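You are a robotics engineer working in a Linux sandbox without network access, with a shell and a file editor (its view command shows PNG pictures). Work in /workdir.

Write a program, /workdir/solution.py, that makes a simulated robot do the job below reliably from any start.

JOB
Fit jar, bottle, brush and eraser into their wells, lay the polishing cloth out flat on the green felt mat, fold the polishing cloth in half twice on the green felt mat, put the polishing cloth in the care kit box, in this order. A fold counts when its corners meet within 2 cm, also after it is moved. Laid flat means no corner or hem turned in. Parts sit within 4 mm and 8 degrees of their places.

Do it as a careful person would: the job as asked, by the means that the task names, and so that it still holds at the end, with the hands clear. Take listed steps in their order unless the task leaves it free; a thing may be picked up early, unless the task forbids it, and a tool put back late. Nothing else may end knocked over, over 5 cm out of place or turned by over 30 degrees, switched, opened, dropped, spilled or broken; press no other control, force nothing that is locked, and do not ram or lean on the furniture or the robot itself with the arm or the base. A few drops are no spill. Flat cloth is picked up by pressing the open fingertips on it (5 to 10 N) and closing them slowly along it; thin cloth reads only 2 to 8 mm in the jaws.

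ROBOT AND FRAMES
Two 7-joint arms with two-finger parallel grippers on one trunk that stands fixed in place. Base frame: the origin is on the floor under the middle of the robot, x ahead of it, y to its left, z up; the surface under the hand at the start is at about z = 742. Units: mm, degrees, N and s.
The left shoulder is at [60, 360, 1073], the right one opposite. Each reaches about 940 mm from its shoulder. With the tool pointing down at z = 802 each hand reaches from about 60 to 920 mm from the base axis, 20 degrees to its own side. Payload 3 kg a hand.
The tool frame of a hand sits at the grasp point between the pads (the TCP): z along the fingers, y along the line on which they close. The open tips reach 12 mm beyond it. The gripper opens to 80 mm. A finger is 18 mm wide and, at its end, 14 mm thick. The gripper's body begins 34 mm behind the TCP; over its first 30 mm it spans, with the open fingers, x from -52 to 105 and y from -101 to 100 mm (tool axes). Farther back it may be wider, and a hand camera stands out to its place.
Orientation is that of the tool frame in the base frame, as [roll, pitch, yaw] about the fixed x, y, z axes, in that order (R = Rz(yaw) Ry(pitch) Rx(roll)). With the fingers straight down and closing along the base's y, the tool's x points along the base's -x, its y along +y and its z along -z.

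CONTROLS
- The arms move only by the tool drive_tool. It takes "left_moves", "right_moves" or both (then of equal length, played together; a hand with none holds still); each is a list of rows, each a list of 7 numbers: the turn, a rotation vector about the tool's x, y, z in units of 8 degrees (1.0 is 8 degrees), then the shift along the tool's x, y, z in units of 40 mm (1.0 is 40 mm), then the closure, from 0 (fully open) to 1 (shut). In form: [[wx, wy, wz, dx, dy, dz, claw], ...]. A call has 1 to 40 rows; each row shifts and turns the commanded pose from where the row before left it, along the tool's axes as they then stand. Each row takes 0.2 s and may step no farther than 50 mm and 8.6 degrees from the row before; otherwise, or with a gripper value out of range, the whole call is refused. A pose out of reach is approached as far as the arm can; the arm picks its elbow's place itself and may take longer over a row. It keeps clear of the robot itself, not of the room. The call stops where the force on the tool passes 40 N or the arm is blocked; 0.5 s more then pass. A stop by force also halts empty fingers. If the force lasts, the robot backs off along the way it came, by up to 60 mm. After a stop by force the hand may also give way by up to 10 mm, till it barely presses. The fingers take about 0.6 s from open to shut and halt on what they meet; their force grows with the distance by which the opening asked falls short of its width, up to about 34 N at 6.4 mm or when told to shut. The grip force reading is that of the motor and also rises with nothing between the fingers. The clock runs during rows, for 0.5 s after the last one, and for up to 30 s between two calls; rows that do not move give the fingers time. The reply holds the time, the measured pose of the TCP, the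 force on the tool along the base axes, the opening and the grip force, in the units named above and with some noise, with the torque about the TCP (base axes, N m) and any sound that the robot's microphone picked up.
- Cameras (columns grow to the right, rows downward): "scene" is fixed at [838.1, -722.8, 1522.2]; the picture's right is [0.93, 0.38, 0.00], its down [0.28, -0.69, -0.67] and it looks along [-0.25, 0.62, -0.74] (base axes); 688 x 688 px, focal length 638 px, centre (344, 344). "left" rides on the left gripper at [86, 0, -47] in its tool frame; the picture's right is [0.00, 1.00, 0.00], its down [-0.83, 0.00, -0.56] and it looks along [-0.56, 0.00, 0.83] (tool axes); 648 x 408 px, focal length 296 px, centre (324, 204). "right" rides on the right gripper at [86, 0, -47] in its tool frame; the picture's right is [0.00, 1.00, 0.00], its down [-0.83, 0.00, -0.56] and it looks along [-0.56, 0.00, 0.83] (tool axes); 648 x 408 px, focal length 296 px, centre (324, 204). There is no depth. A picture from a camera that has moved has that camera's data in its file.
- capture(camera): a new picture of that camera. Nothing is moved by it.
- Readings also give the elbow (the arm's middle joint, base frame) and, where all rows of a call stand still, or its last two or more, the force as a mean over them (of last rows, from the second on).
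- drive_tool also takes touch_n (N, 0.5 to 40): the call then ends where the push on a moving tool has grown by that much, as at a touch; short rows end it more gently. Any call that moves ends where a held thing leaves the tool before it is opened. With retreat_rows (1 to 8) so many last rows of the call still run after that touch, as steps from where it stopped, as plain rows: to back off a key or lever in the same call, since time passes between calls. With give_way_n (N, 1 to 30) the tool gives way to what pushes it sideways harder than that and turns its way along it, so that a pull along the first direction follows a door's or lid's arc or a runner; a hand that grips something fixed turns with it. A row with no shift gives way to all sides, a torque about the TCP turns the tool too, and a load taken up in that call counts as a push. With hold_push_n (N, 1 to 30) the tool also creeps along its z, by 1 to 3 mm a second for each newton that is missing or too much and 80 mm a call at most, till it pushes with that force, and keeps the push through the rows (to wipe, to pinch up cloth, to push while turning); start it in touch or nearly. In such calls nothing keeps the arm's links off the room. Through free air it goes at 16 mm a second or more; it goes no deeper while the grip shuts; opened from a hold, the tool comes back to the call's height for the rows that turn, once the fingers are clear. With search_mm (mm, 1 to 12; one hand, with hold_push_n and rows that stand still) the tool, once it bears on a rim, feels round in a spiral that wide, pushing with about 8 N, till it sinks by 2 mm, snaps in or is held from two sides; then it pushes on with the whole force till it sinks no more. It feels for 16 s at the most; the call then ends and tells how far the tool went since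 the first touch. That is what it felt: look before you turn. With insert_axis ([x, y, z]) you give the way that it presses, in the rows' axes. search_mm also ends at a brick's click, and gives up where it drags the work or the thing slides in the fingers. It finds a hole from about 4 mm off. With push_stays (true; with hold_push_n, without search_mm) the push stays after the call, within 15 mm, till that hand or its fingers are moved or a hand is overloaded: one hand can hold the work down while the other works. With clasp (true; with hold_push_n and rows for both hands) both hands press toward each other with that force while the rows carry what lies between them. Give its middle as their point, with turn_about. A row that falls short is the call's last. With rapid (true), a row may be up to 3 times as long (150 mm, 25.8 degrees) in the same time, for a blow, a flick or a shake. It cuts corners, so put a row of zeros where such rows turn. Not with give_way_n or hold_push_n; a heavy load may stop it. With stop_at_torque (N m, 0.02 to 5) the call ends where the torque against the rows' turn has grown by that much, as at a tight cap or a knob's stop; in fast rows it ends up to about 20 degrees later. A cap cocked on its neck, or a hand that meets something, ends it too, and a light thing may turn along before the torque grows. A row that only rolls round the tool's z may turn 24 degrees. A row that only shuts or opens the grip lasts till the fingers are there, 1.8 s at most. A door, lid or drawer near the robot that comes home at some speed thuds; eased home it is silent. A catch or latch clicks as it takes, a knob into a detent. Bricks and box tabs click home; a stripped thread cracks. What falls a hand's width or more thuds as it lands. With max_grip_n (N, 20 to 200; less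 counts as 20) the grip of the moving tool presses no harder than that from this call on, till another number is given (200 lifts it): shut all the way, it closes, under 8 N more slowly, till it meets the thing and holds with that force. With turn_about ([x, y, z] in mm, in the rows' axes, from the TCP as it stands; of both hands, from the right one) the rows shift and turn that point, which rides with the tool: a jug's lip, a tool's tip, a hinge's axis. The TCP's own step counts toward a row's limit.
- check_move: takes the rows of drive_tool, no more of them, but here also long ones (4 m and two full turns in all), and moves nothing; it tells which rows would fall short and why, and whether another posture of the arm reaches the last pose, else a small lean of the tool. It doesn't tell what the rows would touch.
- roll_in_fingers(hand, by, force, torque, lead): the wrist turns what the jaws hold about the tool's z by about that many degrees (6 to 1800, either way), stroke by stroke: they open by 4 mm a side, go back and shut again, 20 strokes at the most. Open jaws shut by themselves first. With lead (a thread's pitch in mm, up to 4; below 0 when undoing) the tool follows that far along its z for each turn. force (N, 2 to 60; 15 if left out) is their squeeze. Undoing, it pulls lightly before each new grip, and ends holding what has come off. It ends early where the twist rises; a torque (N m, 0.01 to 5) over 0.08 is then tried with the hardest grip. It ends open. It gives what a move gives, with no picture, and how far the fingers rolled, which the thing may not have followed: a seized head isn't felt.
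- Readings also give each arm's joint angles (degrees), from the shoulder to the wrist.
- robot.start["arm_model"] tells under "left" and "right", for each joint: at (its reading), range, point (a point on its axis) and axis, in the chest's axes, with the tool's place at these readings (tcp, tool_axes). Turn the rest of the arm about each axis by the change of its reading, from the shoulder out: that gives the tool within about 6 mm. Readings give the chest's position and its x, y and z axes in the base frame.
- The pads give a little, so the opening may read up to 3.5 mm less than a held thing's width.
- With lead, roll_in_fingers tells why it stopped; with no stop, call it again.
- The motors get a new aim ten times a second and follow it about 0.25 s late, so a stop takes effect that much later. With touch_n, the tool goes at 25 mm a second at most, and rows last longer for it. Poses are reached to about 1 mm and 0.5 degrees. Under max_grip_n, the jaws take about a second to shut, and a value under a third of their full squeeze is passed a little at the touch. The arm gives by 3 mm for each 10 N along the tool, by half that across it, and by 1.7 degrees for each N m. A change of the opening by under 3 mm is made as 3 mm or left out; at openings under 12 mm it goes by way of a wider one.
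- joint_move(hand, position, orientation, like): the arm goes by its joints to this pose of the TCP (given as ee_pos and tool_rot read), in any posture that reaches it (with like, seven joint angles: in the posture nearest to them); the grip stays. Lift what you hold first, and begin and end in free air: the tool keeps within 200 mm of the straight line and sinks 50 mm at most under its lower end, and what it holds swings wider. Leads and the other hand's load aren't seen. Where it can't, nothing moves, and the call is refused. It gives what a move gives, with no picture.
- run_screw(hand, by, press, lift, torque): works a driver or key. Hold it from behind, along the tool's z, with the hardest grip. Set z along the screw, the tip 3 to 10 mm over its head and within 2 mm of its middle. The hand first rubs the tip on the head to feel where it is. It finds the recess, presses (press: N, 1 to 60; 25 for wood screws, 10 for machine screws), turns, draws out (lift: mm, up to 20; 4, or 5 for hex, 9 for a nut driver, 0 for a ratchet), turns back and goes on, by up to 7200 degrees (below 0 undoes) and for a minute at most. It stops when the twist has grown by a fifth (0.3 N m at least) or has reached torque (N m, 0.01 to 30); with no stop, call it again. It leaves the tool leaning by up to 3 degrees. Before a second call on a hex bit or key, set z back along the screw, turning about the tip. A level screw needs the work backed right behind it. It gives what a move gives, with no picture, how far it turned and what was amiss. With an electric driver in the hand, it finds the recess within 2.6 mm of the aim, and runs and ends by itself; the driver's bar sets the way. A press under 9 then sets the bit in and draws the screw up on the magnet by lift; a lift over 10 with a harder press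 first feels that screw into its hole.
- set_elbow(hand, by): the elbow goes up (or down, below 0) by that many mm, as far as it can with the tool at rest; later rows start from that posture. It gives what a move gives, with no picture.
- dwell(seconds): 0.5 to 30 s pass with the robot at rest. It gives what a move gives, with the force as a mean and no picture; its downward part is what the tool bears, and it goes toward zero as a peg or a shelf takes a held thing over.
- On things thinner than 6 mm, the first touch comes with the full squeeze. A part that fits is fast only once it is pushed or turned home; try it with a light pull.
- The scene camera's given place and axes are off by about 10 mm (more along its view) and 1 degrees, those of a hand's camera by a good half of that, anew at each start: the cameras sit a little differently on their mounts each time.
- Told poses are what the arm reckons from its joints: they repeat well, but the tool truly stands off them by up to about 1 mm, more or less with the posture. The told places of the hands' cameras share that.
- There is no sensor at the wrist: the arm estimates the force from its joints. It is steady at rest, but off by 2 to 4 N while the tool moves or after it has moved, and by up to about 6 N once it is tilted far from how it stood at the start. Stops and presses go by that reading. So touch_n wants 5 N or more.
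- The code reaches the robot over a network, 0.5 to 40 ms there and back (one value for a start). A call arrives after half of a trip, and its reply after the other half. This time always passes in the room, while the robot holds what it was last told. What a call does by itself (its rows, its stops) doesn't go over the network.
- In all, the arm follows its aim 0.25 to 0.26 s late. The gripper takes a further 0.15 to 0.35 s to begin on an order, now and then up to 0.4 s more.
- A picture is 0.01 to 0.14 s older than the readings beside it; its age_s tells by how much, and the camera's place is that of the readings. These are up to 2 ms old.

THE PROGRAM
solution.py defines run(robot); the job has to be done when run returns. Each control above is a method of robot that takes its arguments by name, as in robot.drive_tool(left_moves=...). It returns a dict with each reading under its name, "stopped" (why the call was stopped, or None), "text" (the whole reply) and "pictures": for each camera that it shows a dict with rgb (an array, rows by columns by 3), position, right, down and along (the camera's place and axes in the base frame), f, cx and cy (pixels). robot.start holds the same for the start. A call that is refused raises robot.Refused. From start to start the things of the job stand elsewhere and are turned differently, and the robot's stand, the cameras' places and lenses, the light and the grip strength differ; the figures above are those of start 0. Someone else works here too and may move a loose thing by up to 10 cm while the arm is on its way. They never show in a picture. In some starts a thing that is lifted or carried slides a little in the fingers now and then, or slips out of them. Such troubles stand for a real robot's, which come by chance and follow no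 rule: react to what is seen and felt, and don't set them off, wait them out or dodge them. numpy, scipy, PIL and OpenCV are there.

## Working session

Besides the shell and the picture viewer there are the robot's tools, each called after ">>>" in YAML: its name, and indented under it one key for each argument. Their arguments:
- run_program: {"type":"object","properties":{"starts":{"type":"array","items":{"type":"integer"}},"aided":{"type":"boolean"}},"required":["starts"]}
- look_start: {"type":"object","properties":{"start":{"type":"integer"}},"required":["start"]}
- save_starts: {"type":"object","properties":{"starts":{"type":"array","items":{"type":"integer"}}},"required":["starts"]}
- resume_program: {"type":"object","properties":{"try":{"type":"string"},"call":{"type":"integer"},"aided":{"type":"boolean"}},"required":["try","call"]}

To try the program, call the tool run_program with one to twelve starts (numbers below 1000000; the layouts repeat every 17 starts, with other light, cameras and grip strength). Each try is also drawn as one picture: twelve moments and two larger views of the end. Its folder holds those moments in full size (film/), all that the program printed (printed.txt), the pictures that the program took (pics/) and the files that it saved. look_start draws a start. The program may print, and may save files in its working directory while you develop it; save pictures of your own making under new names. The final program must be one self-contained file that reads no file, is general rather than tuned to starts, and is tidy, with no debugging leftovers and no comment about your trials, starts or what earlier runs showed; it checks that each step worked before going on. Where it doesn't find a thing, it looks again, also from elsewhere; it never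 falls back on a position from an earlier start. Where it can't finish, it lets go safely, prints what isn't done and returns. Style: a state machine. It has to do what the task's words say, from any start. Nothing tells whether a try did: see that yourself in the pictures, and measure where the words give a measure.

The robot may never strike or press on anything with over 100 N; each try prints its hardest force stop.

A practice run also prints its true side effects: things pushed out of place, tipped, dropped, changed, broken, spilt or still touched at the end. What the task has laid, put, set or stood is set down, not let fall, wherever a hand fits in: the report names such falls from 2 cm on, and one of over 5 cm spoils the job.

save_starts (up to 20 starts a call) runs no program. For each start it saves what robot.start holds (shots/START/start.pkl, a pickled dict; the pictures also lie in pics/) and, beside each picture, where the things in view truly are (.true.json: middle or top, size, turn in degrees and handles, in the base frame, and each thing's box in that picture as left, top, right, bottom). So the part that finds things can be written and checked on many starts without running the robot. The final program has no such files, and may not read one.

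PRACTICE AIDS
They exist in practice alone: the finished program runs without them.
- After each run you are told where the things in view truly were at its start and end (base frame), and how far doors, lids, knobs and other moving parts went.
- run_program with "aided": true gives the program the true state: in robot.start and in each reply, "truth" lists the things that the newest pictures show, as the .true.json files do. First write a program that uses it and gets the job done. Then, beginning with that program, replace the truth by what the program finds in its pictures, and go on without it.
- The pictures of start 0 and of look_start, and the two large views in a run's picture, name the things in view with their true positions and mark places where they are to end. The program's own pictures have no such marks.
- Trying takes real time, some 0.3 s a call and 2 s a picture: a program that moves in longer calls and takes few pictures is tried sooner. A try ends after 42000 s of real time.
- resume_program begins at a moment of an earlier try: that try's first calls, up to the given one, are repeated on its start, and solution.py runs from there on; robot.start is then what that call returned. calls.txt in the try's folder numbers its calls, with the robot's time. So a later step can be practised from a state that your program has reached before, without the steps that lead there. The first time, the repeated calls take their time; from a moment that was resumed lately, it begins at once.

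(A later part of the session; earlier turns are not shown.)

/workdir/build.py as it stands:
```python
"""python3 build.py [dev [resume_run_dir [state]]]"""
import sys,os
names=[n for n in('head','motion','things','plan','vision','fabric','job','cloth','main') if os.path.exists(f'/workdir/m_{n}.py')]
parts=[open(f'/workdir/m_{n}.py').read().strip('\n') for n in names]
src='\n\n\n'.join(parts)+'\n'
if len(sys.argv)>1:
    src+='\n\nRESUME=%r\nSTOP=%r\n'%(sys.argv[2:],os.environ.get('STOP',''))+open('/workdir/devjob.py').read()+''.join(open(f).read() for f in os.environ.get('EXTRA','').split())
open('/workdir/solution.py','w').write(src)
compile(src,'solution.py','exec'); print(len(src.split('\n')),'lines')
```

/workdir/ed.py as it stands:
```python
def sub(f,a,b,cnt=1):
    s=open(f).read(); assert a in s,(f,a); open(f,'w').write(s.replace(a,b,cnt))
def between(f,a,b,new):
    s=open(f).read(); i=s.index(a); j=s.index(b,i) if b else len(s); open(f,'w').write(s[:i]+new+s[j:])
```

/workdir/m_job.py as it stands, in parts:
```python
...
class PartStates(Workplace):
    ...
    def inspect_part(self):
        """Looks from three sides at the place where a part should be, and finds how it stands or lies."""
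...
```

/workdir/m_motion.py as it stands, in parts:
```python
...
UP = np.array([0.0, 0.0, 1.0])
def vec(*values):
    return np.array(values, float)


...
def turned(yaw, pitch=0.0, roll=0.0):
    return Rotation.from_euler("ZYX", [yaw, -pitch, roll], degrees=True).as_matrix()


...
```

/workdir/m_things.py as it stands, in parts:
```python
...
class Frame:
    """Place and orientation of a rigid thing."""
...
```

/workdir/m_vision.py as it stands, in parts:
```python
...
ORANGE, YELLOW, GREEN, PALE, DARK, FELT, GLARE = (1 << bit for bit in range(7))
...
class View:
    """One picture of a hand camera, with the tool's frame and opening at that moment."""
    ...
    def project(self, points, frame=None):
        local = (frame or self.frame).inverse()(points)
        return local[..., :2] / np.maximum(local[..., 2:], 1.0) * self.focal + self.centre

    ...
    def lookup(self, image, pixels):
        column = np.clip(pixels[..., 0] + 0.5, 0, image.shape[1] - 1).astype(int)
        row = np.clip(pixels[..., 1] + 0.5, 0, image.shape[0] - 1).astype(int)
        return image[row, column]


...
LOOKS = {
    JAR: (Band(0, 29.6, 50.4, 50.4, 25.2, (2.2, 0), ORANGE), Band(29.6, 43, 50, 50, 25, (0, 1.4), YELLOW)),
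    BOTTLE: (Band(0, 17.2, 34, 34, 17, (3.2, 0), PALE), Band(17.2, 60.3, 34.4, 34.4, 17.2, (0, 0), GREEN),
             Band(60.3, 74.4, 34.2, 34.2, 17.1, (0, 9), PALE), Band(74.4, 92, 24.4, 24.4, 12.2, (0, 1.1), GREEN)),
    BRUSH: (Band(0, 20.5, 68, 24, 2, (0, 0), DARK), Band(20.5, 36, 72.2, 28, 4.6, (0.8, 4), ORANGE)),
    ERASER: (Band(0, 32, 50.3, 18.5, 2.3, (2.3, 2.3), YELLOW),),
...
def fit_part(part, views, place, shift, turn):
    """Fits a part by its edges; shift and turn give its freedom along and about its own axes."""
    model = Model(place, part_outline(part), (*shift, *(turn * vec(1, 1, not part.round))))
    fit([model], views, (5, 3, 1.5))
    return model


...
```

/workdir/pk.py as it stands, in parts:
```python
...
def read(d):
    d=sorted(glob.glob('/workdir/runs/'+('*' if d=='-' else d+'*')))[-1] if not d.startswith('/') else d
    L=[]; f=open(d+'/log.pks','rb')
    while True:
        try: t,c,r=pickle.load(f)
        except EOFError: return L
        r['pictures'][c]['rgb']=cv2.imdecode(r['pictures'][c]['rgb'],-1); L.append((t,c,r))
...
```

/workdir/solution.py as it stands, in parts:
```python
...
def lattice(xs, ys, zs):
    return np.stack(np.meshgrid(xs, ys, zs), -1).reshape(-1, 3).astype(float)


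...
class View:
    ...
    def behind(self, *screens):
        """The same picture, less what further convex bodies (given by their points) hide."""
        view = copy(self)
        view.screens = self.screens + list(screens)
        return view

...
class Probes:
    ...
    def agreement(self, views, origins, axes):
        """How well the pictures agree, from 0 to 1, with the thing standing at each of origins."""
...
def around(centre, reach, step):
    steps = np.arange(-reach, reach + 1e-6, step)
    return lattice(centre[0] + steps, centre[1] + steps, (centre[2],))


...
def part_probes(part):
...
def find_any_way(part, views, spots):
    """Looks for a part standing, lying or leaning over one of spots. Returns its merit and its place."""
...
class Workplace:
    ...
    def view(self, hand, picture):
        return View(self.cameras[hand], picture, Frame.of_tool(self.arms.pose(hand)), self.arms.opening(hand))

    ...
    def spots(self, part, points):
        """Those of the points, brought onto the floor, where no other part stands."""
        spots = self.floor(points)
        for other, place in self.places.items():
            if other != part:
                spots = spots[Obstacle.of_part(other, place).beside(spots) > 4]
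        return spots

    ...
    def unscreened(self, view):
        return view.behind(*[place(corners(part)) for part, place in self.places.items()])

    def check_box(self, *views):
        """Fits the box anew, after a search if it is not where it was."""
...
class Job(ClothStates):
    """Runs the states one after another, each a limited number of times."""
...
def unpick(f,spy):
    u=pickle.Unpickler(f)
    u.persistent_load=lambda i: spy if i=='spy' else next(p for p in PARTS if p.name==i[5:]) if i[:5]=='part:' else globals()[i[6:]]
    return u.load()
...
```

View /workdir/v/a.jpg

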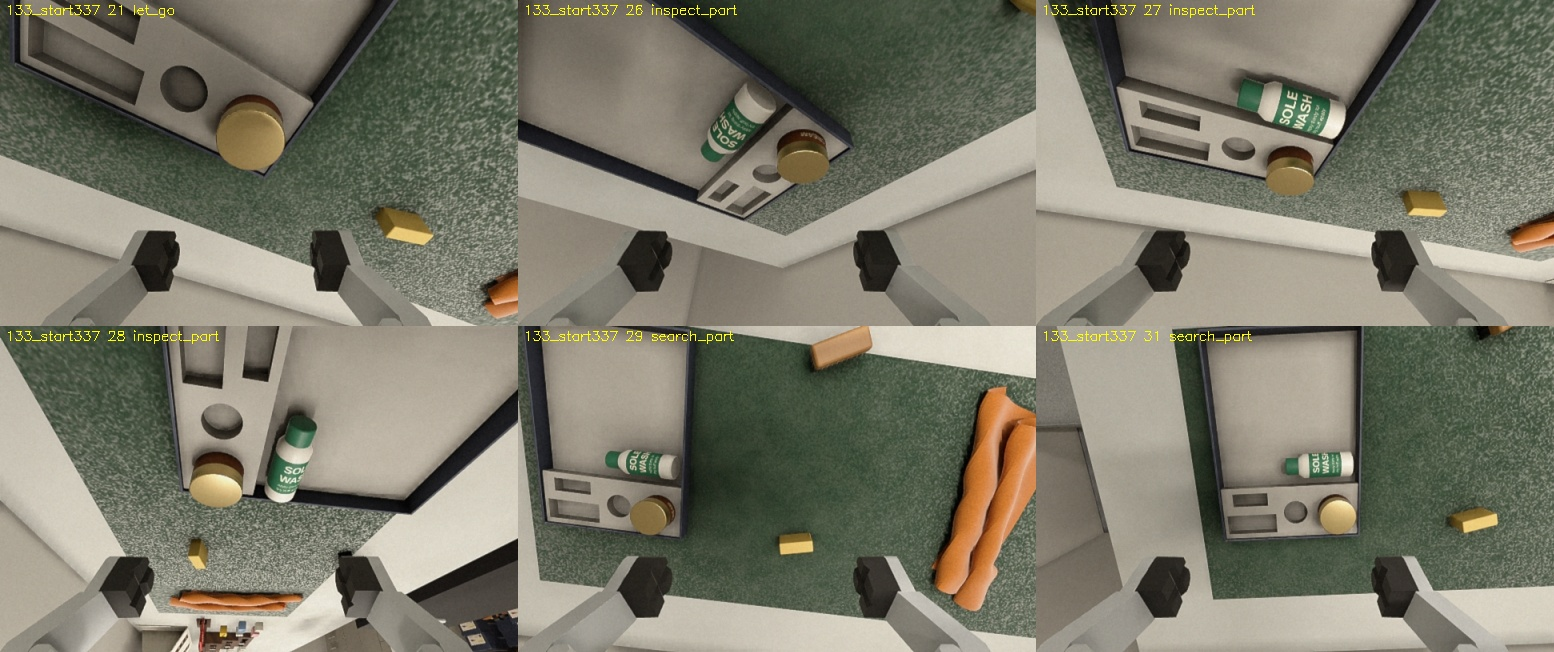

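```bash
cd /workdir && cat pk.py; cat sn.py | head -40; ls runs/133_start337/snap* | head -40
```

```text
import pickle,cv2,sys,glob,numpy as np
from vw import grid,crop
def read(d):
    d=sorted(glob.glob('/workdir/runs/'+('*' if d=='-' else d+'*')))[-1] if not d.startswith('/') else d
    L=[]; f=open(d+'/log.pks','rb')
    while True:
        try: t,c,r=pickle.load(f)
        except EOFError: return L
        r['pictures'][c]['rgb']=cv2.imdecode(r['pictures'][c]['rgb'],-1); L.append((t,c,r))
if __name__=='__main__':
    L=read(sys.argv[1]); cols=int(sys.argv[2]); sc=float(sys.argv[3]); sel=sys.argv[4:]
    idx=[]
    for s in sel:
        if ':' in s: idx+=list(range(len(L)))[slice(*[int(x) if x else None for x in s.split(':')])]
        elif s.lstrip('-').isdigit(): idx.append(int(s)%len(L))
        else: idx+=[i for i,l in enumerate(L) if s in l[:2]]
    idx=idx or range(len(L))
    grid([crop(L[i][2]['pictures'][L[i][1]])[:,:,::-1] for i in idx],cols,'v/a.jpg',sc,[f'{i} {L[i][0]}' for i in idx])
"""from sn import *: G (solution's names), snap(run,state,k) -> job"""
import sys,glob,os,numpy as np,types
m=types.ModuleType('solution'); sys.modules['solution']=m; G=m.__dict__
exec(compile(open('/workdir/solution.py').read(),'solution.py','exec'),G)
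def snap(run,name,k=-1):
    fs=sorted(glob.glob('/workdir/runs/%s*/snap_*_%s.pkl'%(run,name)),key=lambda f:int(f.split('snap_')[1].split('_')[1]))
    d=G['unpick'](open(fs[k],'rb'),None)[1]; job=G['Job'].__new__(G['Job']); job.__dict__.update(d); return job
runs/133_start337/snap_0.0_001_survey.pkl
runs/133_start337/snap_109.2_019_choose_part.pkl
runs/133_start337/snap_109.2_020_search_part.pkl
runs/133_start337/snap_128.6_021_inspect_part.pkl
runs/133_start337/snap_139.0_022_choose_part.pkl
runs/133_start337/snap_139.0_023_search_part.pkl
runs/133_start337/snap_17.8_002_choose_part.pkl
runs/133_start337/snap_17.8_003_take_part.pkl
runs/133_start337/snap_191.4_024_inspect_part.pkl
runs/133_start337/snap_204.7_025_choose_part.pkl
runs/133_start337/snap_204.7_026_search_part.pkl
runs/133_start337/snap_223.7_027_choose_part.pkl
runs/133_start337/snap_223.7_028_take_part.pkl
runs/133_start337/snap_226.4_029_choose_part.pkl
runs/133_start337/snap_226.4_030_inspect_part.pkl
runs/133_start337/snap_236.4_031_choose_part.pkl
runs/133_start337/snap_236.4_032_search_part.pkl
runs/133_start337/snap_255.6_033_inspect_part.pkl
runs/133_start337/snap_266.2_034_choose_part.pkl
runs/133_start337/snap_266.2_035_search_part.pkl
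runs/133_start337/snap_285.7_036_inspect_part.pkl
runs/133_start337/snap_296.4_037_choose_part.pkl
runs/133_start337/snap_296.4_038_search_part.pkl
runs/133_start337/snap_345.6_039_inspect_part.pkl
runs/133_start337/snap_358.8_040_choose_part.pkl
runs/133_start337/snap_358.8_041_search_part.pkl
runs/133_start337/snap_379.6_042_inspect_part.pkl
runs/133_start337/snap_390.2_043_choose_part.pkl
runs/133_start337/snap_390.2_044_search_part.pkl
runs/133_start337/snap_409.3_045_inspect_part.pkl
runs/133_start337/snap_419.9_046_choose_part.pkl
runs/133_start337/snap_419.9_047_search_part.pkl
runs/133_start337/snap_43.5_004_carry_part.pkl
runs/133_start337/snap_438.8_048_inspect_part.pkl
runs/133_start337/snap_449.4_049_choose_part.pkl
runs/133_start337/snap_449.4_050_search_part.pkl
runs/133_start337/snap_45.0_005_let_go.pkl
runs/133_start337/snap_47.5_006_choose_part.pkl
runs/133_start337/snap_47.5_007_inspect_part.pkl
runs/133_start337/snap_498.1_051_inspect_part.pkl
```

```bash
cd /workdir && cat > fa.py <<'E'
# replay of find_any_way over inspect_part pictures: python3 fa.py run...
import sys,glob,re
from sn import *
from pk import read
from solution import *
def mkview(job,rec):
    t,c,r=rec; job.arms.reading=r
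    return job.view(c,r['pictures'][c])
def cases(run):
    d=sorted(glob.glob('/workdir/runs/'+run+'*'))[-1]; L=read(d)
    fs=sorted(glob.glob(d+'/snap_*_inspect_part.pkl'),key=lambda f:int(f.split('snap_')[1].split('_')[1]))
    idx=[i for i,x in enumerate(L) if x[0]=='inspect_part']
    for k,f in enumerate(fs):
        if len(idx)<3*k+3: break
        dd=unpick(open(f,'rb'),None)[1]; job=Job.__new__(Job); job.__dict__.update(dd)
        part,hint=job.hints.popitem(); views=[mkview(job,L[i]) for i in idx[3*k:3*k+3]]
        tr=[t for i in idx[3*k:3*k+3] for t in L[i][2].get('truth',[]) if part.name in t['name'].split()[-1]]
        yield k,job,part,hint,views,tr[-1] if tr else None
if __name__=='__main__':
  for run in sys.argv[1:]:
    for k,job,part,hint,views,tr in cases(run):
        if k>3: break
        if np.linalg.norm(hint - job.box.origin) < 220: job.check_box(*[view.behind(hint + lattice(*[(-30, 30)] * 3)) for view in views])
        views=[job.unscreened(v) for v in views]
        m,p=find_any_way(part,views,job.spots(part,around(hint,130,6)))
        print(run,k,part.name,hint,'merit %.2f'%m,p and (p(part.middle),p.axes[:,2]),'TRUE',tr and (tr['centre'],tr.get('turn')))
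        if p: print('   score',part_probes(part).agreement(views,p.origin[None],p.axes))
E
python3 fa.py 133_start337
```

```text
133_start337 0 jar [ 726.2 -136.5  808.2] merit 0.95 (array([718.7, -80. , 763.5]), array([0., 0., 1.])) TRUE ([718.0, -80.0, 763.0], None)
   score [1.]
133_start337 1 bottle [ 726.3 -365.2  853.8] merit 0.34 (array([ 696.1, -370.6,  763. ]), array([1., 0., 0.])) TRUE ([688.0, -376.0, 763.0], None)
   score [0.5]
133_start337 2 bottle [ 689.3 -375.9  763. ] merit 0.42 (array([ 704.4, -356.2,  792. ]), array([-0.,  0., -1.])) TRUE ([688.0, -376.0, 763.0], None)
   score [0.5]
133_start337 3 bottle [ 688.6 -375.7  763. ] merit 0.43 (array([ 702.6, -356.6,  792. ]), array([-0.,  0., -1.])) TRUE ([688.0, -376.0, 763.0], None)
   score [0.5]
```

```bash
cd /workdir && cat > t19.py <<'E'
from fa import *
for k,job,part,hint,views,tr in cases('133_start337'):
    if k not in(1,2): continue
    views=[job.unscreened(v) for v in views]; pr=part_probes(part)
    for yaw in range(-110,-70,4):
        ax=turned(yaw,-90,0); pl=Frame(np.array(tr['centre'])-ax@part.middle,ax)
        m=fit_part(part,views,pl,(0,5,5),vec(8,0,0))
        print(k,yaw,ax[:,2],'score %.2f'%pr.agreement(views,pl.origin[None],ax)[0],'sup %.2f'%m.support,m.place(part.middle),m.place.axes[:,2].round(2))
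    spots=job.spots(part,around(hint,130,6))
    colours=GREEN
    votes = sum(view.lookup(view.classes & colours > 0, view.project(spots + 22 * UP)).astype(int) for view in views)
    s=spots[votes>=2]; print(len(s),np.linalg.norm(s[:,:2]-tr['centre'][:2],axis=1).min())
    ims=[]
    for v in views:
        im=v.rgb.copy(); im[v.classes&GREEN>0]=(255,0,255); ims.append(im)
    cv2.imwrite('v/a.jpg',np.hstack(ims)[:,:,::-1])
E
python3 t19.py
```

```text
1 -110 [-0.3 -0.9  0. ] score 0.42 sup 0.36 [ 688.9 -375.9  763. ] [-0.3 -0.9  0. ]
1 -106 [-0.3 -1.   0. ] score 0.46 sup 0.37 [ 689.7 -375.9  763. ] [-0.2 -1.   0. ]
1 -102 [-0.2 -1.   0. ] score 0.49 sup 0.91 [ 689.5 -375.9  763. ] [-0. -1.  0.]
1 -98 [-0.1 -1.   0. ] score 0.55 sup 0.92 [ 689.4 -375.9  763. ] [-0. -1.  0.]
1 -94 [-0.1 -1.   0. ] score 0.57 sup 0.92 [ 689.4 -375.9  763. ] [-0. -1.  0.]
1 -90 [ 0. -1.  0.] score 0.56 sup 0.92 [ 689.5 -375.9  763. ] [-0. -1.  0.]
1 -86 [ 0.1 -1.   0. ] score 0.56 sup 0.92 [ 689.5 -375.9  763. ] [-0. -1.  0.]
1 -82 [ 0.1 -1.   0. ] score 0.53 sup 0.92 [ 689.5 -375.9  763. ] [-0. -1.  0.]
1 -78 [ 0.2 -1.   0. ] score 0.49 sup 0.57 [ 688.7 -375.6  763. ] [ 0.1 -1.   0. ]
1 -74 [ 0.3 -1.   0. ] score 0.45 sup 0.39 [ 687.1 -375.2  763. ] [ 0.2 -1.   0. ]
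13 12.40679435877052
2 -110 [-0.3 -0.9  0. ] score 0.41 sup 0.36 [ 688.5 -375.8  763. ] [-0.3 -1.   0. ]
2 -106 [-0.3 -1.   0. ] score 0.42 sup 0.41 [ 688.1 -375.6  763. ] [-0.2 -1.   0. ]
2 -102 [-0.2 -1.   0. ] score 0.49 sup 0.95 [ 689.5 -375.9  763. ] [-0. -1.  0.]
2 -98 [-0.1 -1.   0. ] score 0.52 sup 0.94 [ 689.5 -375.9  763. ] [-0. -1.  0.]
2 -94 [-0.1 -1.   0. ] score 0.57 sup 0.94 [ 689.5 -375.9  763. ] [-0. -1.  0.]
2 -90 [ 0. -1.  0.] score 0.55 sup 0.94 [ 689.5 -375.9  763. ] [-0. -1.  0.]
2 -86 [ 0.1 -1.   0. ] score 0.58 sup 0.94 [ 689.5 -375.9  763. ] [-0. -1.  0.]
2 -82 [ 0.1 -1.   0. ] score 0.53 sup 0.94 [ 689.5 -375.9  763. ] [-0. -1.  0.]
2 -78 [ 0.2 -1.   0. ] score 0.47 sup 0.79 [ 689.4 -375.9  763. ] [ 0. -1.  0.]
2 -74 [ 0.3 -1.   0. ] score 0.47 sup 0.44 [ 688.  -375.1  763. ] [ 0.2 -1.   0. ]
13 20.42441834795785
```

View /workdir/v/a.jpg

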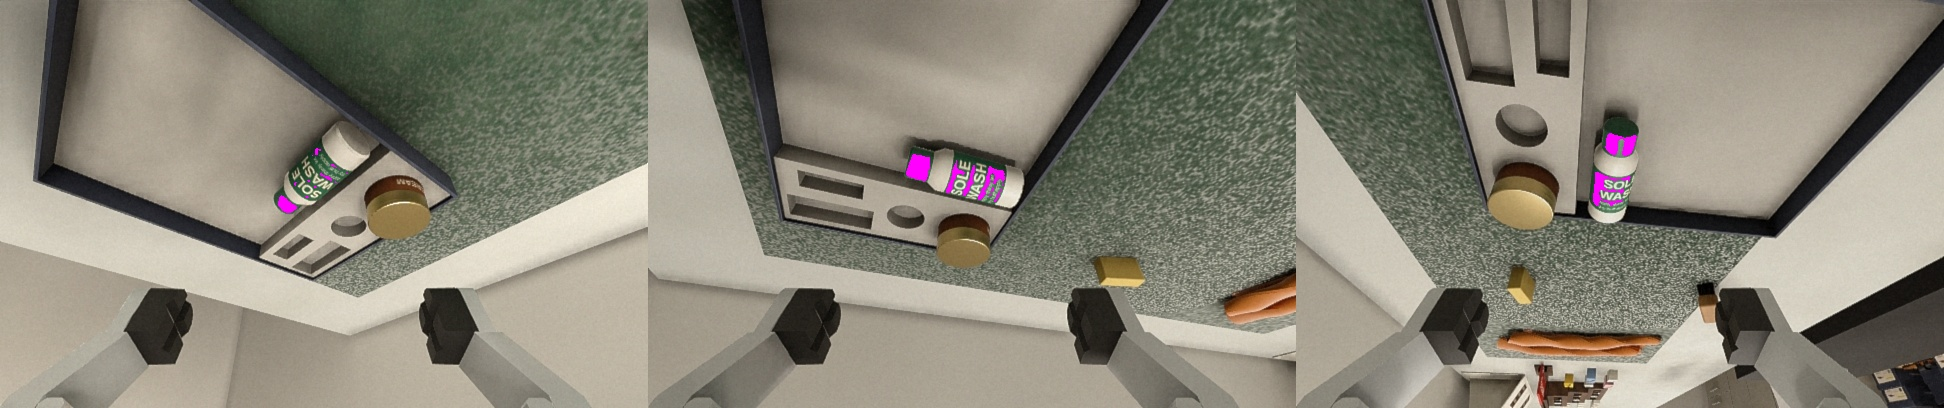

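```bash
cd /workdir && ls -d runs/*/ | wc -l; for d in runs/09[5-9]* runs/1[0-3]*; do n=$(ls $d/snap_*inspect_part.pkl 2>/dev/null | wc -l); [ $n -gt 0 ] && [ -f $d/log.pks ] && echo -n "$(basename $d):$n "; done; nproc
cat > t20.py <<'E'
from fa import *
import time,solution
from multiprocessing import Pool
def faw(part, views, spots, k=13):
    probes = part_probes(part)
    colours = sum({band.colour for band in LOOKS[part]} - {PALE, DARK})
    votes = sum(view.lookup(ndimage.maximum_filter(view.classes & colours > 0, k), view.project(spots + 22 * UP)).astype(int) for view in views)
    spots = spots[votes >= min(2, len(views))]
    class V:
        pass
    old=View.lookup
    first=[len(views)]
    def lk(self,image,pixels):
        if first[0]>0:
            first[0]-=1; return np.ones(pixels.shape[:-1],bool)
        return old(self,image,pixels)
    View.lookup=lk
    try: return find_any_way(part,views,spots),len(spots)
    finally: View.lookup=old
def one(run):
    out=[]
    try:
      for k,job,part,hint,views,tr in cases(run):
        if k>4: break
        if np.linalg.norm(hint - job.box.origin) < 220: job.check_box(*[view.behind(hint + lattice(*[(-30, 30)] * 3)) for view in views])
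        views=[job.unscreened(v) for v in views]; s=f'{run} {k} {part.name:7s}'
        for kk in(1,13):
            t=time.process_time(); (m,p),n=faw(part,views,job.spots(part,around(hint,130,6)),kk)
            s+=' | n%4d %.1fs merit %.2f err %s tilt %s'%(n,time.process_time()-t,m,p and tr and round(np.linalg.norm(p(part.middle)-tr['centre'])),p and round(p.tilt))
        out.append(s)
    except Exception as e: out.append(run+' '+repr(e))
    return out
if __name__=='__main__':
    runs=[os.path.basename(d) for d in sorted(glob.glob('/workdir/runs/*')) if int(os.path.basename(d)[:3])>=90 and glob.glob(d+'/snap_*inspect_part.pkl') and os.path.exists(d+'/log.pks')]
    with Pool(4) as P:
        for o in P.imap(one,runs): print(*o,sep='\n',flush=True)
E
OMP_NUM_THREADS=1 timeout 560 python3 t20.py
```

```text
421
095_start186:1 095_start187:2 095_start188:1 095_start190:1 095_start192:5 095_start194:1 095_start195:1 095_start196:1 096_start199:1 096_start202:1 096_start204:1 096_start205:2 096_start206:1 096_start208:3 097_start215:1 097_start216:1 097_start217:1 097_start218:2 097_start220:1 098_start111:1 098_start119:1 098_start124:1 098_start125:1 098_start213:1 098_start220:1 099_start221:1 099_start222:1 099_start224:1 099_start225:2 099_start227:1 099_start229:1 099_start231:2 100_start234:1 100_start235:1 100_start237:1 100_start238:1 100_start239:1 100_start242:1 100_start243:2 100_start244:2 101_start248:3 101_start254:1 101_start255:1 101_start256:2 102_start231:11 105_start268:1 105_start271:1 105_start272:2 105_start285:2 105_start289:1 105_start297:7 109_start1002:6 109_start1004:4 109_start315:3 109_start318:1 109_start321:4 109_start322:2 109_start323:1 122_start318:1 122_start324:6 122_start327:3 122_start328:2 133_start335:1 133_start337:15 133_start339:2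 133_start340:1 133_start341:1 133_start342:3 2
092_start153 0 jar     | n 118 2.2s merit 0.93 err 1 tilt 0 | n 205 3.4s merit 0.93 err 1 tilt 0
092_start154 0 jar     | n 104 2.2s merit 0.95 err 1 tilt 0 | n 149 2.7s merit 0.95 err 1 tilt 0
092_start157 0 bottle  | n  53 1.6s merit 0.86 err 1 tilt 90 | n 123 2.2s merit 0.86 err 1 tilt 90
092_start160 0 brush   | n  86 3.4s merit 0.97 err 1 tilt 0 | n 141 4.5s merit 0.97 err 1 tilt 0
093_start161 0 jar     | n 135 2.7s merit 0.96 err 1 tilt 0 | n 257 4.4s merit 0.96 err 1 tilt 0
093_start161 1 jar     | n 127 2.6s merit 0.96 err 1 tilt 0 | n 259 4.7s merit 0.96 err 1 tilt 0
093_start161 2 jar     | n 113 2.6s merit 0.95 err 1 tilt 0 | n 212 3.7s merit 0.95 err 1 tilt 0
093_start161 3 brush   | n  11 2.1s merit 0.67 err 1 tilt 180 | n  49 2.8s merit 0.70 err 1 tilt 180
093_start165 0 jar     | n 211 3.6s merit 0.96 err 1 tilt 0 | n 365 5.7s merit 0.96 err 1 tilt 0
093_start168 0 jar     | n 138 2.7s merit 0.97 err 1 tilt 0 | n 225 3.9s merit 0.97 err 1 tilt 0
093_start169 0 jar     | n 124 2.5s merit 0.96 err 1 tilt 0 | n 190 3.3s merit 0.96 err 1 tilt 0
093_start170 0 jar     | n 203 3.5s merit 0.79 err 3 tilt 0 | n 286 5.4s merit 0.79 err 3 tilt 0
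093_start170 1 jar     | n 106 2.3s merit 0.95 err 2 tilt 0 | n 144 2.8s merit 0.95 err 2 tilt 0
093_start170 2 brush   | n  83 3.4s merit 0.94 err 2 tilt 0 | n 127 4.5s merit 0.94 err 2 tilt 0
093_start170 3 brush   | n  88 3.5s merit 0.92 err 2 tilt 0 | n 146 4.4s merit 0.92 err 2 tilt 0
093_start170 4 brush   | n  75 3.1s merit 0.73 err 2 tilt 23 | n 151 4.5s merit 0.73 err 2 tilt 23
093_start171 0 jar     | n 100 2.3s merit 0.96 err 1 tilt 0 | n 146 3.0s merit 0.96 err 1 tilt 0
093_start171 1 brush   | n  88 3.7s merit 0.96 err 1 tilt 0 | n 153 4.8s merit 0.96 err 1 tilt 0
094_start173 0 brush   | n  77 3.5s merit 0.89 err 0 tilt 0 | n 116 4.3s merit 0.89 err 0 tilt 0
094_start174 0 brush   | n  88 3.5s merit 0.86 err 1 tilt 0 | n 150 4.6s merit 0.86 err 1 tilt 0
094_start175 0 jar     | n 118 2.6s merit 0.95 err 1 tilt 0 | n 217 3.9s merit 0.95 err 1 tilt 0
094_start175 1 brush   | n  83 3.3s merit 0.66 err 8 tilt 50 | n 144 4.4s merit 0.66 err 8 tilt 50
094_start178 0 jar     | n 135 2.8s merit 0.95 err 1 tilt 0 | n 252 4.9s merit 0.95 err 1 tilt 0
094_start181 0 brush   | n  66 3.2s merit 0.86 err 1 tilt 0 | n 106 3.9s merit 0.86 err 1 tilt 0
095_start186 0 jar     | n 117 2.4s merit 0.95 err 1 tilt 0 | n 188 3.2s merit 0.95 err 1 tilt 0
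095_start187 0 jar     | n 123 2.4s merit 0.97 err 1 tilt 0 | n 216 3.5s merit 0.97 err 1 tilt 0
095_start187 1 brush   | n  90 3.3s merit 0.94 err 1 tilt 0 | n 141 4.3s merit 0.94 err 1 tilt 0
095_start188 0 jar     | n  99 2.1s merit 0.95 err 1 tilt 0 | n 147 2.6s merit 0.95 err 1 tilt 0
095_start190 0 eraser  | n  50 1.9s merit 0.81 err 1 tilt 90 | n  78 2.2s merit 0.81 err 1 tilt 90
095_start192 0 eraser  | n  53 2.0s merit 0.76 err 2 tilt 90 | n 155 3.3s merit 0.76 err 2 tilt 90
095_start192 1 eraser  | n  56 2.0s merit 0.82 err 3 tilt 90 | n  99 2.5s merit 0.82 err 3 tilt 90
095_start192 2 eraser  | n  60 2.1s merit 0.89 err 2 tilt 0 | n 108 2.8s merit 0.89 err 2 tilt 0
095_start192 3 eraser  | n  50 2.1s merit 0.80 err 2 tilt 90 | n  79 2.3s merit 0.80 err 2 tilt 90
095_start192 4 eraser  | n  61 2.2s merit 0.91 err 2 tilt 0 | n 107 2.7s merit 0.91 err 2 tilt 0
095_start194 0 jar     | n 118 2.4s merit 0.97 err 1 tilt 0 | n 223 3.6s merit 0.97 err 1 tilt 0
095_start195 0 brush   | n  89 3.4s merit 0.98 err 1 tilt 0 | n 147 4.5s merit 0.98 err 1 tilt 0
095_start196 0 brush   | n  72 3.1s merit 0.69 err 3 tilt 0 | n 101 3.6s merit 0.69 err 3 tilt 0
096_start199 0 eraser  | n  59 2.1s merit 0.98 err 1 tilt 0 | n 102 2.5s merit 0.98 err 1 tilt 0
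096_start202 0 jar     | n 133 2.5s merit 0.94 err 1 tilt 0 | n 224 4.2s merit 0.94 err 1 tilt 0
096_start204 0 jar     | n 124 2.7s merit 0.94 err 1 tilt 0 | n 214 3.8s merit 0.94 err 1 tilt 0
096_start205 0 jar     | n  99 2.3s merit 0.96 err 1 tilt 0 | n 146 2.8s merit 0.96 err 1 tilt 0
096_start205 1 eraser  | n  61 2.1s merit 1.00 err 1 tilt 0 | n 112 2.8s merit 1.00 err 1 tilt 0
096_start206 0 jar     | n 113 2.5s merit 0.94 err 1 tilt 0 | n 191 3.4s merit 0.94 err 1 tilt 0
096_start208 0 eraser  | n  48 2.0s merit 0.96 err 1 tilt 90 | n 130 3.2s merit 0.96 err 1 tilt 90
096_start208 1 eraser  | n  54 2.0s merit 0.97 err 0 tilt 90 | n  97 2.7s merit 0.97 err 0 tilt 90
096_start208 2 eraser  | n  59 2.2s merit 0.99 err None tilt 0 | n 109 2.9s merit 0.99 err None tilt 0
097_start215 0 brush   | n  85 3.5s merit 0.98 err 1 tilt 0 | n 149 4.9s merit 0.98 err 1 tilt 0
097_start216 0 bottle  | n  15 1.4s merit 0.75 err 1 tilt 0 | n  32 1.5s merit 0.75 err 1 tilt 0
097_start217 0 jar     | n 145 2.9s merit 0.92 err 1 tilt 0 | n 235 3.8s merit 0.92 err 1 tilt 0
097_start218 0 bottle  | n  20 1.4s merit 0.85 err 1 tilt 0 | n  48 1.6s merit 0.85 err 1 tilt 0
097_start218 1 eraser  | n  67 2.3s merit 1.00 err 1 tilt 0 | n 151 3.3s merit 1.00 err 1 tilt 0
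097_start220 0 jar     | n 119 2.5s merit 0.94 err 1 tilt 0 | n 186 3.3s merit 0.94 err 1 tilt 0
098_start111 0 brush   | n  81 3.2s merit 0.77 err 2 tilt 0 | n 132 4.2s merit 0.77 err 2 tilt 0
098_start119 0 jar     | n 119 2.4s merit 0.96 err 1 tilt 0 | n 210 3.5s merit 0.96 err 1 tilt 0
098_start124 0 brush   | n  84 3.4s merit 0.95 err 1 tilt 0 | n 129 4.2s merit 0.95 err 1 tilt 0
098_start125 0 jar     | n 328 5.5s merit 0.96 err 1 tilt 0 | n 439 6.9s merit 0.96 err 1 tilt 0
098_start213 0 brush   | n  79 3.2s merit 0.64 err 3 tilt 0 | n 121 3.9s merit 0.64 err 3 tilt 0
098_start220 0 jar     | n 122 2.4s merit 0.95 err 1 tilt 0 | n 189 3.1s merit 0.95 err 1 tilt 0
099_start221 0 jar     | n  99 2.3s merit 0.94 err 1 tilt 0 | n 147 2.7s merit 0.94 err 1 tilt 0
099_start222 0 jar     | n 101 2.1s merit 0.95 err 1 tilt 0 | n 148 2.7s merit 0.95 err 1 tilt 0
099_start224 0 brush   | n  95 3.4s merit 0.88 err 1 tilt 0 | n 156 4.5s merit 0.88 err 1 tilt 0
099_start225 0 jar     | n 233 4.0s merit 0.81 err 1 tilt 0 | n 312 5.3s merit 0.81 err 1 tilt 0
099_start225 1 jar     | n 116 2.4s merit 0.95 err 1 tilt 0 | n 192 3.5s merit 0.94 err 1 tilt 0
099_start227 0 bottle  | n   0 0.1s merit 0.00 err None tilt None | n   7 1.2s merit 0.70 err 0 tilt 0
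099_start229 0 jar     | n 145 2.6s merit 0.96 err 1 tilt 0 | n 259 4.5s merit 0.96 err 1 tilt 0
099_start231 0 eraser  | n  56 2.0s merit 0.62 err 1 tilt 90 | n 150 3.1s merit 0.62 err 1 tilt 90
099_start231 1 eraser  | n  48 2.0s merit 0.81 err 1 tilt 28 | n 118 2.8s merit 0.81 err 1 tilt 28
100_start234 0 jar     | n 149 2.7s merit 0.82 err 1 tilt 0 | n 233 4.4s merit 0.82 err 1 tilt 0
100_start235 0 brush   | n  78 3.3s merit 0.88 err 1 tilt 0 | n 133 4.5s merit 0.88 err 1 tilt 0
100_start237 0 jar     | n 121 2.6s merit 0.94 err 1 tilt 0 | n 185 3.5s merit 0.94 err 1 tilt 0
100_start238 0 jar     | n 105 2.4s merit 0.96 err 1 tilt 0 | n 151 3.0s merit 0.96 err 1 tilt 0
100_start239 0 jar     | n 100 2.3s merit 0.95 err 1 tilt 0 | n 147 2.8s merit 0.95 err 1 tilt 0
100_start242 0 jar     | n 238 4.4s merit 0.73 err 3 tilt 0 | n 324 5.7s merit 0.73 err 3 tilt 0
100_start243 0 jar     | n 105 2.3s merit 0.94 err 1 tilt 0 | n 157 3.1s merit 0.94 err 1 tilt 0
100_start243 1 eraser  | n  58 2.1s merit 0.94 err 1 tilt 0 | n  98 2.4s merit 0.94 err 1 tilt 0
100_start244 0 bottle  | n   0 0.1s merit 0.00 err None tilt None | n  15 1.2s merit 0.80 err 1 tilt 0
100_start244 1 bottle  | n   1 1.2s merit 0.81 err 0 tilt 0 | n  15 1.3s merit 0.82 err 0 tilt 0
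101_start248 0 brush   | n  88 3.7s merit 0.84 err 2 tilt 21 | n 156 4.7s merit 0.84 err 2 tilt 21
101_start248 1 brush   | n  76 3.2s merit 0.95 err 1 tilt 0 | n 125 3.9s merit 0.95 err 1 tilt 0
101_start248 2 eraser  | n  59 2.0s merit 1.00 err 1 tilt 0 | n  95 2.4s merit 1.00 err 1 tilt 0
101_start254 0 jar     | n 116 2.5s merit 0.95 err 1 tilt 0 | n 184 3.1s merit 0.95 err 1 tilt 0
101_start255 0 jar     | n 116 2.5s merit 0.95 err 1 tilt 0 | n 196 3.3s merit 0.95 err 1 tilt 0
101_start256 0 jar     | n 108 2.3s merit 0.95 err 1 tilt 0 | n 153 2.8s merit 0.95 err 1 tilt 0
101_start256 1 brush   | n  92 3.3s merit 0.88 err 1 tilt 0 | n 144 4.3s merit 0.88 err 1 tilt 0
102_start231 0 eraser  | n  48 2.0s merit 0.82 err 1 tilt 25 | n 126 2.8s merit 0.62 err 1 tilt 90
102_start231 1 eraser  | n  48 1.8s merit 0.77 err 2 tilt 21 | n 125 2.6s merit 0.77 err 2 tilt 21
102_start231 2 eraser  | n  47 1.8s merit 0.78 err 3 tilt 16 | n 127 2.7s merit 0.78 err 3 tilt 16
102_start231 3 eraser  | n  86 2.2s merit 0.71 err 1 tilt 5 | n 207 3.5s merit 0.71 err 1 tilt 5
102_start231 4 eraser  | n  48 1.8s merit 0.76 err 3 tilt 16 | n 129 2.9s merit 0.76 err 3 tilt 16
105_start268 0 brush   | n  85 3.1s merit 0.89 err 2 tilt 0 | n 142 4.2s merit 0.89 err 2 tilt 0
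105_start271 0 jar     | n 121 2.3s merit 0.95 err 1 tilt 0 | n 185 2.7s merit 0.95 err 1 tilt 0
105_start272 0 jar     | n 126 2.4s merit 0.96 err 1 tilt 0 | n 217 3.5s merit 0.96 err 1 tilt 0
105_start272 1 eraser  | n  59 2.0s merit 1.00 err 0 tilt 0 | n  99 2.3s merit 1.00 err 0 tilt 0
105_start285 0 jar     | n 162 2.7s merit 0.84 err 1 tilt 0 | n 253 4.0s merit 0.84 err 1 tilt 0
105_start285 1 jar     | n  88 1.8s merit 0.87 err 1 tilt 0 | n 146 2.4s merit 0.87 err 1 tilt 0
105_start289 0 jar     | n 121 2.3s merit 0.87 err 1 tilt 0 | n 210 3.1s merit 0.87 err 1 tilt 0
105_start297 0 bottle  | n  16 1.2s merit 0.56 err 4 tilt 109 | n  58 1.7s merit 0.62 err 1 tilt 112
105_start297 1 bottle  | n  43 1.7s merit 0.85 err 2 tilt 90 | n  83 2.1s merit 0.85 err 2 tilt 90
105_start297 2 bottle  | n   1 1.1s merit 0.74 err 1 tilt 0 | n   9 1.2s merit 0.74 err 0 tilt 0
105_start297 3 eraser  | n  55 2.0s merit 0.94 err 1 tilt 0 | n 135 3.0s merit 0.94 err 1 tilt 0
105_start297 4 eraser  | n  64 2.2s merit 0.95 err 1 tilt 90 | n 166 3.3s merit 0.95 err 1 tilt 90
109_start1002 0 jar     | n 122 2.4s merit 0.95 err 1 tilt 0 | n 185 3.2s merit 0.95 err 1 tilt 0
109_start1002 1 brush   | n 399 10.9s merit 0.86 err 1 tilt 0 | n 503 13.3s merit 0.86 err 1 tilt 0
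109_start1002 2 brush   | n  87 3.4s merit 0.82 err 2 tilt 23 | n 165 4.8s merit 0.82 err 2 tilt 23
109_start1002 3 brush   | n  33 2.5s merit 0.69 err 2 tilt 87 | n 105 4.1s merit 0.67 err 3 tilt 90
109_start1002 4 brush   | n  87 3.6s merit 0.93 err 1 tilt 0 | n 128 4.5s merit 0.93 err 1 tilt 0
109_start1004 0 jar     | n 109 2.3s merit 0.93 err 1 tilt 90 | n 228 3.8s merit 0.93 err 1 tilt 90
109_start1004 1 jar     | n 105 2.3s merit 0.95 err 1 tilt 0 | n 150 2.8s merit 0.95 err 1 tilt 0
109_start1004 2 jar     | n  36 1.4s merit 0.76 err 0 tilt 65 | n  52 1.6s merit 0.76 err 0 tilt 65
109_start1004 3 jar     | n 104 2.2s merit 0.96 err 1 tilt 0 | n 151 2.7s merit 0.96 err 1 tilt 0
109_start315 0 bottle  | n  42 1.6s merit 0.78 err 1 tilt 90 | n  93 2.1s merit 0.78 err 1 tilt 90
109_start315 1 bottle  | n  54 1.7s merit 0.87 err 1 tilt 90 | n 144 2.7s merit 0.87 err 1 tilt 90
109_start315 2 bottle  | n  40 1.6s merit 0.84 err 1 tilt 0 | n 116 2.4s merit 0.84 err 1 tilt 0
109_start318 0 bottle  | n  16 1.2s merit 0.81 err 1 tilt 0 | n  36 1.5s merit 0.81 err 1 tilt 0
109_start321 0 brush   | n  78 3.2s merit 0.91 err 1 tilt 0 | n 131 4.3s merit 0.91 err 1 tilt 0
109_start321 1 brush   | n  79 3.3s merit 0.90 err 1 tilt 0 | n 122 4.1s merit 0.90 err 1 tilt 0
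109_start321 2 brush   | n  78 3.3s merit 0.89 err 1 tilt 0 | n 122 4.3s merit 0.89 err 1 tilt 0
109_start321 3 eraser  | n  70 2.4s merit 0.99 err 1 tilt 0 | n 147 3.3s merit 0.99 err 1 tilt 0
109_start322 0 jar     | n 117 2.5s merit 0.95 err 1 tilt 0 | n 183 3.1s merit 0.95 err 1 tilt 0
109_start322 1 brush   | n 390 10.6s merit 0.95 err 1 tilt 0 | n 505 14.4s merit 0.95 err 1 tilt 0
109_start323 0 jar     | n 123 2.6s merit 0.95 err 1 tilt 0 | n 214 3.5s merit 0.95 err 1 tilt 0
122_start318 0 brush   | n  86 3.4s merit 0.88 err 1 tilt 0 | n 138 4.5s merit 0.88 err 1 tilt 0
122_start324 0 jar     | n 327 5.7s merit 0.92 err 1 tilt 0 | n 424 7.6s merit 0.92 err 1 tilt 0
122_start324 1 jar     | n 105 2.4s merit 0.96 err 1 tilt 0 | n 151 2.9s merit 0.96 err 1 tilt 0
122_start324 2 jar     | n  92 2.3s merit 0.93 err 1 tilt 0 | n 153 3.1s merit 0.93 err 1 tilt 0
122_start324 3 jar     | n 110 2.5s merit 0.75 err 0 tilt 15 | n 188 3.4s merit 0.75 err 0 tilt 15
122_start324 4 jar     | n 102 2.2s merit 0.80 err 0 tilt 20 | n 202 3.3s merit 0.80 err 0 tilt 20
122_start327 0 bottle  | n  37 1.7s merit 0.86 err 2 tilt 90 | n 106 2.4s merit 0.86 err 2 tilt 90
122_start327 1 bottle  | n  48 1.8s merit 0.82 err 1 tilt 90 | n 112 2.5s merit 0.82 err 1 tilt 90
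122_start327 2 bottle  | n  14 1.4s merit 0.81 err 0 tilt 0 | n  31 1.6s merit 0.81 err 0 tilt 0
122_start328 0 brush   | n  53 3.1s merit 0.69 err 0 tilt 90 | n 112 4.4s merit 0.69 err 0 tilt 90
122_start328 1 brush   | n  84 3.5s merit 0.95 err 0 tilt 0 | n 129 4.5s merit 0.95 err 0 tilt 0
133_start335 0 brush   | n  96 3.8s merit 0.94 err 1 tilt 0 | n 160 5.3s merit 0.94 err 1 tilt 0
133_start337 0 jar     | n 123 2.6s merit 0.95 err 1 tilt 0 | n 224 4.3s merit 0.95 err 1 tilt 0
133_start337 1 bottle  | n  13 1.3s merit 0.34 err 10 tilt 90 | n  78 2.0s merit 0.80 err 1 tilt 90
133_start337 2 bottle  | n  13 1.3s merit 0.42 err 39 tilt 180 | n  86 2.1s merit 0.81 err 2 tilt 90
133_start337 3 bottle  | n  11 1.3s merit 0.43 err 38 tilt 180 | n  87 1.9s merit 0.81 err 1 tilt 90
133_start337 4 bottle  | n  10 1.0s merit 0.43 err 37 tilt 180 | n  94 1.9s merit 0.79 err 1 tilt 90
133_start339 0 jar     | n 127 2.7s merit 0.78 err 1 tilt 0 | n 193 3.2s merit 0.78 err 1 tilt 0
133_start339 1 brush   | n 402 10.5s merit 0.84 err 1 tilt 0 | n 521 12.7s merit 0.84 err 1 tilt 0
133_start340 0 jar     | n 126 2.5s merit 0.89 err 1 tilt 0 | n 203 3.4s merit 0.89 err 1 tilt 0
133_start341 0 jar     | n 101 2.2s merit 0.93 err 1 tilt 0 | n 146 2.5s merit 0.93 err 1 tilt 0
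133_start342 0 jar     | n 115 2.2s merit 0.91 err 1 tilt 0 | n 187 2.9s merit 0.91 err 1 tilt 0
133_start342 1 jar     | n  99 2.0s merit 0.90 err 1 tilt 0 | n 161 2.6s merit 0.90 err 1 tilt 0
133_start342 2 jar     | n 102 2.0s merit 0.91 err 2 tilt 0 | n 160 2.6s merit 0.91 err 2 tilt 0
```

```bash
cd /workdir && python3 - <<'E'
from ed import *
sub('m_vision.py',"""    votes = sum(view.lookup(view.classes & colours > 0, view.project(spots + 22 * UP)).astype(int) for view in views)
""","""    votes = np.sum([view.lookup(ndimage.maximum_filter(view.classes & colours > 0, 17), view.project(spots + 22 * UP))
                    for view in views], axis=0)
""")
E
STOP=study_cloth python3 build.py dev 133_start337; sed -n 70,78p runs/133_start337/calls.txt; cat m_plan.py | sed -n 75,181p
```

```text
1974 lines
70 91.3 s drive_tool
71 93.0 s drive_tool
72 93.0 s capture
73 97.4 s drive_tool
74 98.3 s drive_tool
75 98.3 s capture
76 99.2 s drive_tool
77 102.1 s drive_tool
78 102.1 s capture
def standing_grips(part, place):
    """Ways to hold a standing part: each the part's place and the tool's frame on it."""
    for turn, shift, pitch in product(range(0, 360, 15 if part.round else 180), part.grip_shifts, part.pitches):
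        grip = Frame.of_tool(vec(shift, 0, part.grip_height, part.grip_turn, pitch, 0))
        yield place @ Frame.upright(0, 0, 0, turn), grip


def fallen_grips(part, place, goal):
    """Holds across a level width of a fallen part, with the fingers slanting down both where it lies and at goal."""
    for spin, turn in product((0, 180), (0,) if part.round else (0, 90)):
        side = place @ Frame.upright(0, 0, 0, spin)
        if abs((side.axes @ turned(turn))[2, 1]) > 0.5:
            continue
        for shift, drop, pitch in product((-8, 0, 8), (2, 10, 22) + (40, 55) * (part is BOTTLE), range(-175, 180, 10)):
            grip = Frame.of_tool(vec(*heading(turn) * shift, part.size[2] - drop, turn, pitch, 0))
            at_goal = min((goal.axes @ turned(other_spin) @ grip.axes)[2, 2] for other_spin in (0, 180))
            if (side @ grip).axes[2, 2] < -0.6 and at_goal < -0.4 and grip.inverse()(corners(part))[:, 2].min() > -31:
                yield side, grip


def laid_down(part, place):
    """The part on its side over an upright place, with its top toward the robot."""
    return Frame(place.origin + (part.size[2] / 2, 0, 0), turned(wrap(place.yaw, 90), 90) @ turned(90 * (not part.round)))


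def reachable_pose(hand, tool):
    """The tool frame as a pose whose yaw lies in the middle of the hand's range."""
    return tool.as_pose(bearing(tool.origin - SHOULDERS[hand]) + sum(YAW_RANGE[hand]) / 2)


def ease(hand, pose, gap, obstacles, room):
    """How comfortable a pose is; below zero where it can't be taken."""
    return min(reach_margin(hand, pose) / 30, (hand_clearance(pose, gap, obstacles) - room) / (2 * room), 1.0)


def best_release(hand, part, grip, goal, obstacles, from_yaw, may_lean=False):
    """The easiest pose that stands a part, held by grip, on goal; it may lean where it rights itself."""
    lean = 0.5 * math.degrees(math.atan2(min(part.size[:2]), part.size[2]))
    choices = []
    for turn, tilt in product(range(0, 360, 15 if part.round else 180), (0, lean, -lean) if may_lean else (0,)):
        place = (goal @ Frame.upright(0, 0, 0, turn)).nudged(vec(0, 0, 0, *tilt * grip.axes[:, 1]))
        place.origin[2] += goal.origin[2] - place(corners(part))[:, 2].min()
        pose = reachable_pose(hand, place @ grip)
        comfort = ease(hand, pose, part.span(grip) + 6, obstacles, 1.5)
        choices.append((comfort - abs(pose[3] - from_yaw) / 2000 - abs(tilt) / 100, pose))
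    return max(choices, key=lambda choice: choice[0])


def best_transfer(hand, part, place, goal, obstacles):
    """The grasp pose and the grip that make both taking and setting down easiest, or None."""
    fallen = place.tilt > UPRIGHT
    choices = []
    for side, grip in fallen_grips(part, place, goal) if fallen else standing_grips(part, place):
        grasp = reachable_pose(hand, side @ grip)
        taking = ease(hand, grasp, open_gap(part, grip), obstacles, 1.5 if fallen else 4.0)
        if taking > 0:
            outward = bearing(grasp[:2] - SHOULDERS[hand][:2])
            shallow = np.linalg.norm(grip.origin - part.middle) / 40 * fallen
            awkward = abs(grasp[4]) / 200 + max(0.0, -grasp[4]) / 60 + abs(grasp[3] - outward) / 2000
            choices.append((taking - shallow - awkward, grasp, side, grip))
    best = None
    for taking, grasp, side, grip in sorted(choices, key=lambda choice: -choice[0])[:40]:
        setting, _ = best_release(hand, part, grip, goal, obstacles, grasp[3], fallen)
        if setting > -0.1 and (best is None or taking + setting > best[0]):
            best = (taking + setting, grasp, side, grip)
    return best and best[1:]


STEEP = (-20, -10, 0, 10, 20)
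SLANTING = (15, 5, -5, -20)


def look_pose(hand, target, height, yaw, pitches=STEEP):
    """A pose at that height from which the hand's camera sees target above the fingers."""
    for pitch in pitches:
        axes = tool_axes(vec(0, 0, 0, yaw, pitch, 0))
        lens, ray = axes @ (86, 0, -47), axes @ (-0.44, 0, 0.9)
        position = vec(*target, MAT_Z) - ray * (MAT_Z - height - lens[2]) / ray[2] - lens
        pose = vec(*position, yaw, pitch, 0)
        if reach_margin(hand, pose) > 8:
            break
    return pose


def low_route(hand, start, end, cargo, obstacles, headroom=15.0):
    """Poses from over start to over end that keep a load (points in the tool frame) as low as things allow."""
    body = np.vstack([HAND_BODY, finger_points(50), cargo])
    middle = (start + end) / 2
    best = None
    for detour in [(0, 0), *product((-180, -120, -60), (-120, 0, 120))]:
        via = middle + vec(*detour, 0, 0, 0, 0)
        legs = [np.linspace(a, b, 2 + int(np.linalg.norm((b - a) * (1, 1, 0, 4, 4, 4)) / 22))[:-1]
                for a, b in ((start, via), (via, end))]
        poses = np.vstack([*legs, end])
        margins = [reach_margin(hand, pose) for pose in poses]
        if best and min(margins) < min(0, margins[0], margins[-1]) - 3:
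            continue
        points = np.array([Frame.of_tool(pose)(body) for pose in poses])
        lifts = MAT_Z - points[..., 2].min(axis=1)
        for obstacle in obstacles:
            lifts = np.maximum(lifts, np.where(obstacle.beside(points) < 20, obstacle.top - points[..., 2], -np.inf).max(axis=1))
        apart = np.abs(np.subtract.outer(*[np.arange(len(poses))] * 2))
        poses[:, 2] = (poses[:, 2] + lifts + headroom - 22 * np.maximum(apart - 1, 0)).max(axis=1)
        cost = np.sum(poses[:, 2] - start[2] + 10)
        if best is None or cost < best[0]:
            best = cost, poses
    return best[1]
```

>>> resume_program:
  try: "133_start337"
  call: 75
  aided: true

```text
start 337: the program ran to its end; ended at 305 s after 142 calls; force stops 0; side effects: none; picture: runs/134_start337/film.png
truly, at the start (base frame, mm): shoe cream jar middle [715.0, -62.0, 763.0], turned 164.0 degrees; sole wash bottle middle [607.0, -32.0, 788.0], turned -163.0 degrees; polish brush middle [508.0, -128.0, 760.0], turned 117.0 degrees; suede eraser middle [784.0, -142.0, 758.0], turned -76.0 degrees; polishing cloth middle [694.0, 143.0, 753.0], its own corners [[587.0, 227.0, 744.0], [517.0, 114.0, 743.0], [805.0, 93.0, 743.0], [864.0, 192.0, 750.0]], 39% lying open; green felt mat top [710.0, -115.0, 742.0], turned 90.0 degrees; care kit box top [616.0, -420.0, 746.0], turned -90.0 degrees; care kit box middle [655.0, -420.0, 755.0], turned -90.0 degrees; number one cube middle [580.0, 440.0, 754.0], turned -96.0 degrees; harbour style block middle [642.0, 445.0, 754.0], turned -87.0 degrees
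truly, at the end (base frame, mm): shoe cream jar middle [757.0, -354.0, 771.0], turned 166.0 degrees; sole wash bottle middle [757.0, -413.0, 796.0], turned -92.0 degrees; polish brush middle [773.0, -477.0, 768.0], turned 90.0 degrees; suede eraser middle [735.0, -478.0, 766.0], turned -90.0 degrees; polishing cloth middle [694.0, 143.0, 753.0], its own corners [[587.0, 227.0, 744.0], [517.0, 114.0, 743.0], [805.0, 93.0, 743.0], [864.0, 192.0, 750.0]], 39% lying open; green felt mat top [710.0, -115.0, 742.0], turned 90.0 degrees; care kit box top [616.0, -420.0, 746.0], turned -90.0 degrees; number one cube middle [580.0, 440.0, 754.0], turned -96.0 degrees; dune style block middle [580.0, 530.0, 754.0], turned -90.0 degrees; harbour style block middle [642.0, 445.0, 754.0], turned -87.0 degrees; number zero cube middle [642.0, 530.0, 754.0], turned -82.0 degrees; care kit box middle [655.0, -420.0, 755.0], turned -90.0 degrees; meadow style block middle [704.0, 530.0, 754.0], turned -88.0 degrees; sale header middle [780.0, 460.0, 781.0], turned -90.0 degrees; header rack middle [780.0, 460.0, 750.0], turned -90.0 degrees
inspect_part free_part inspect_part stand_part inspect_part inspect_part free_part inspect_part Not done: lay the cloth flat, fold it once, fold it a second time, put it in the box.
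```

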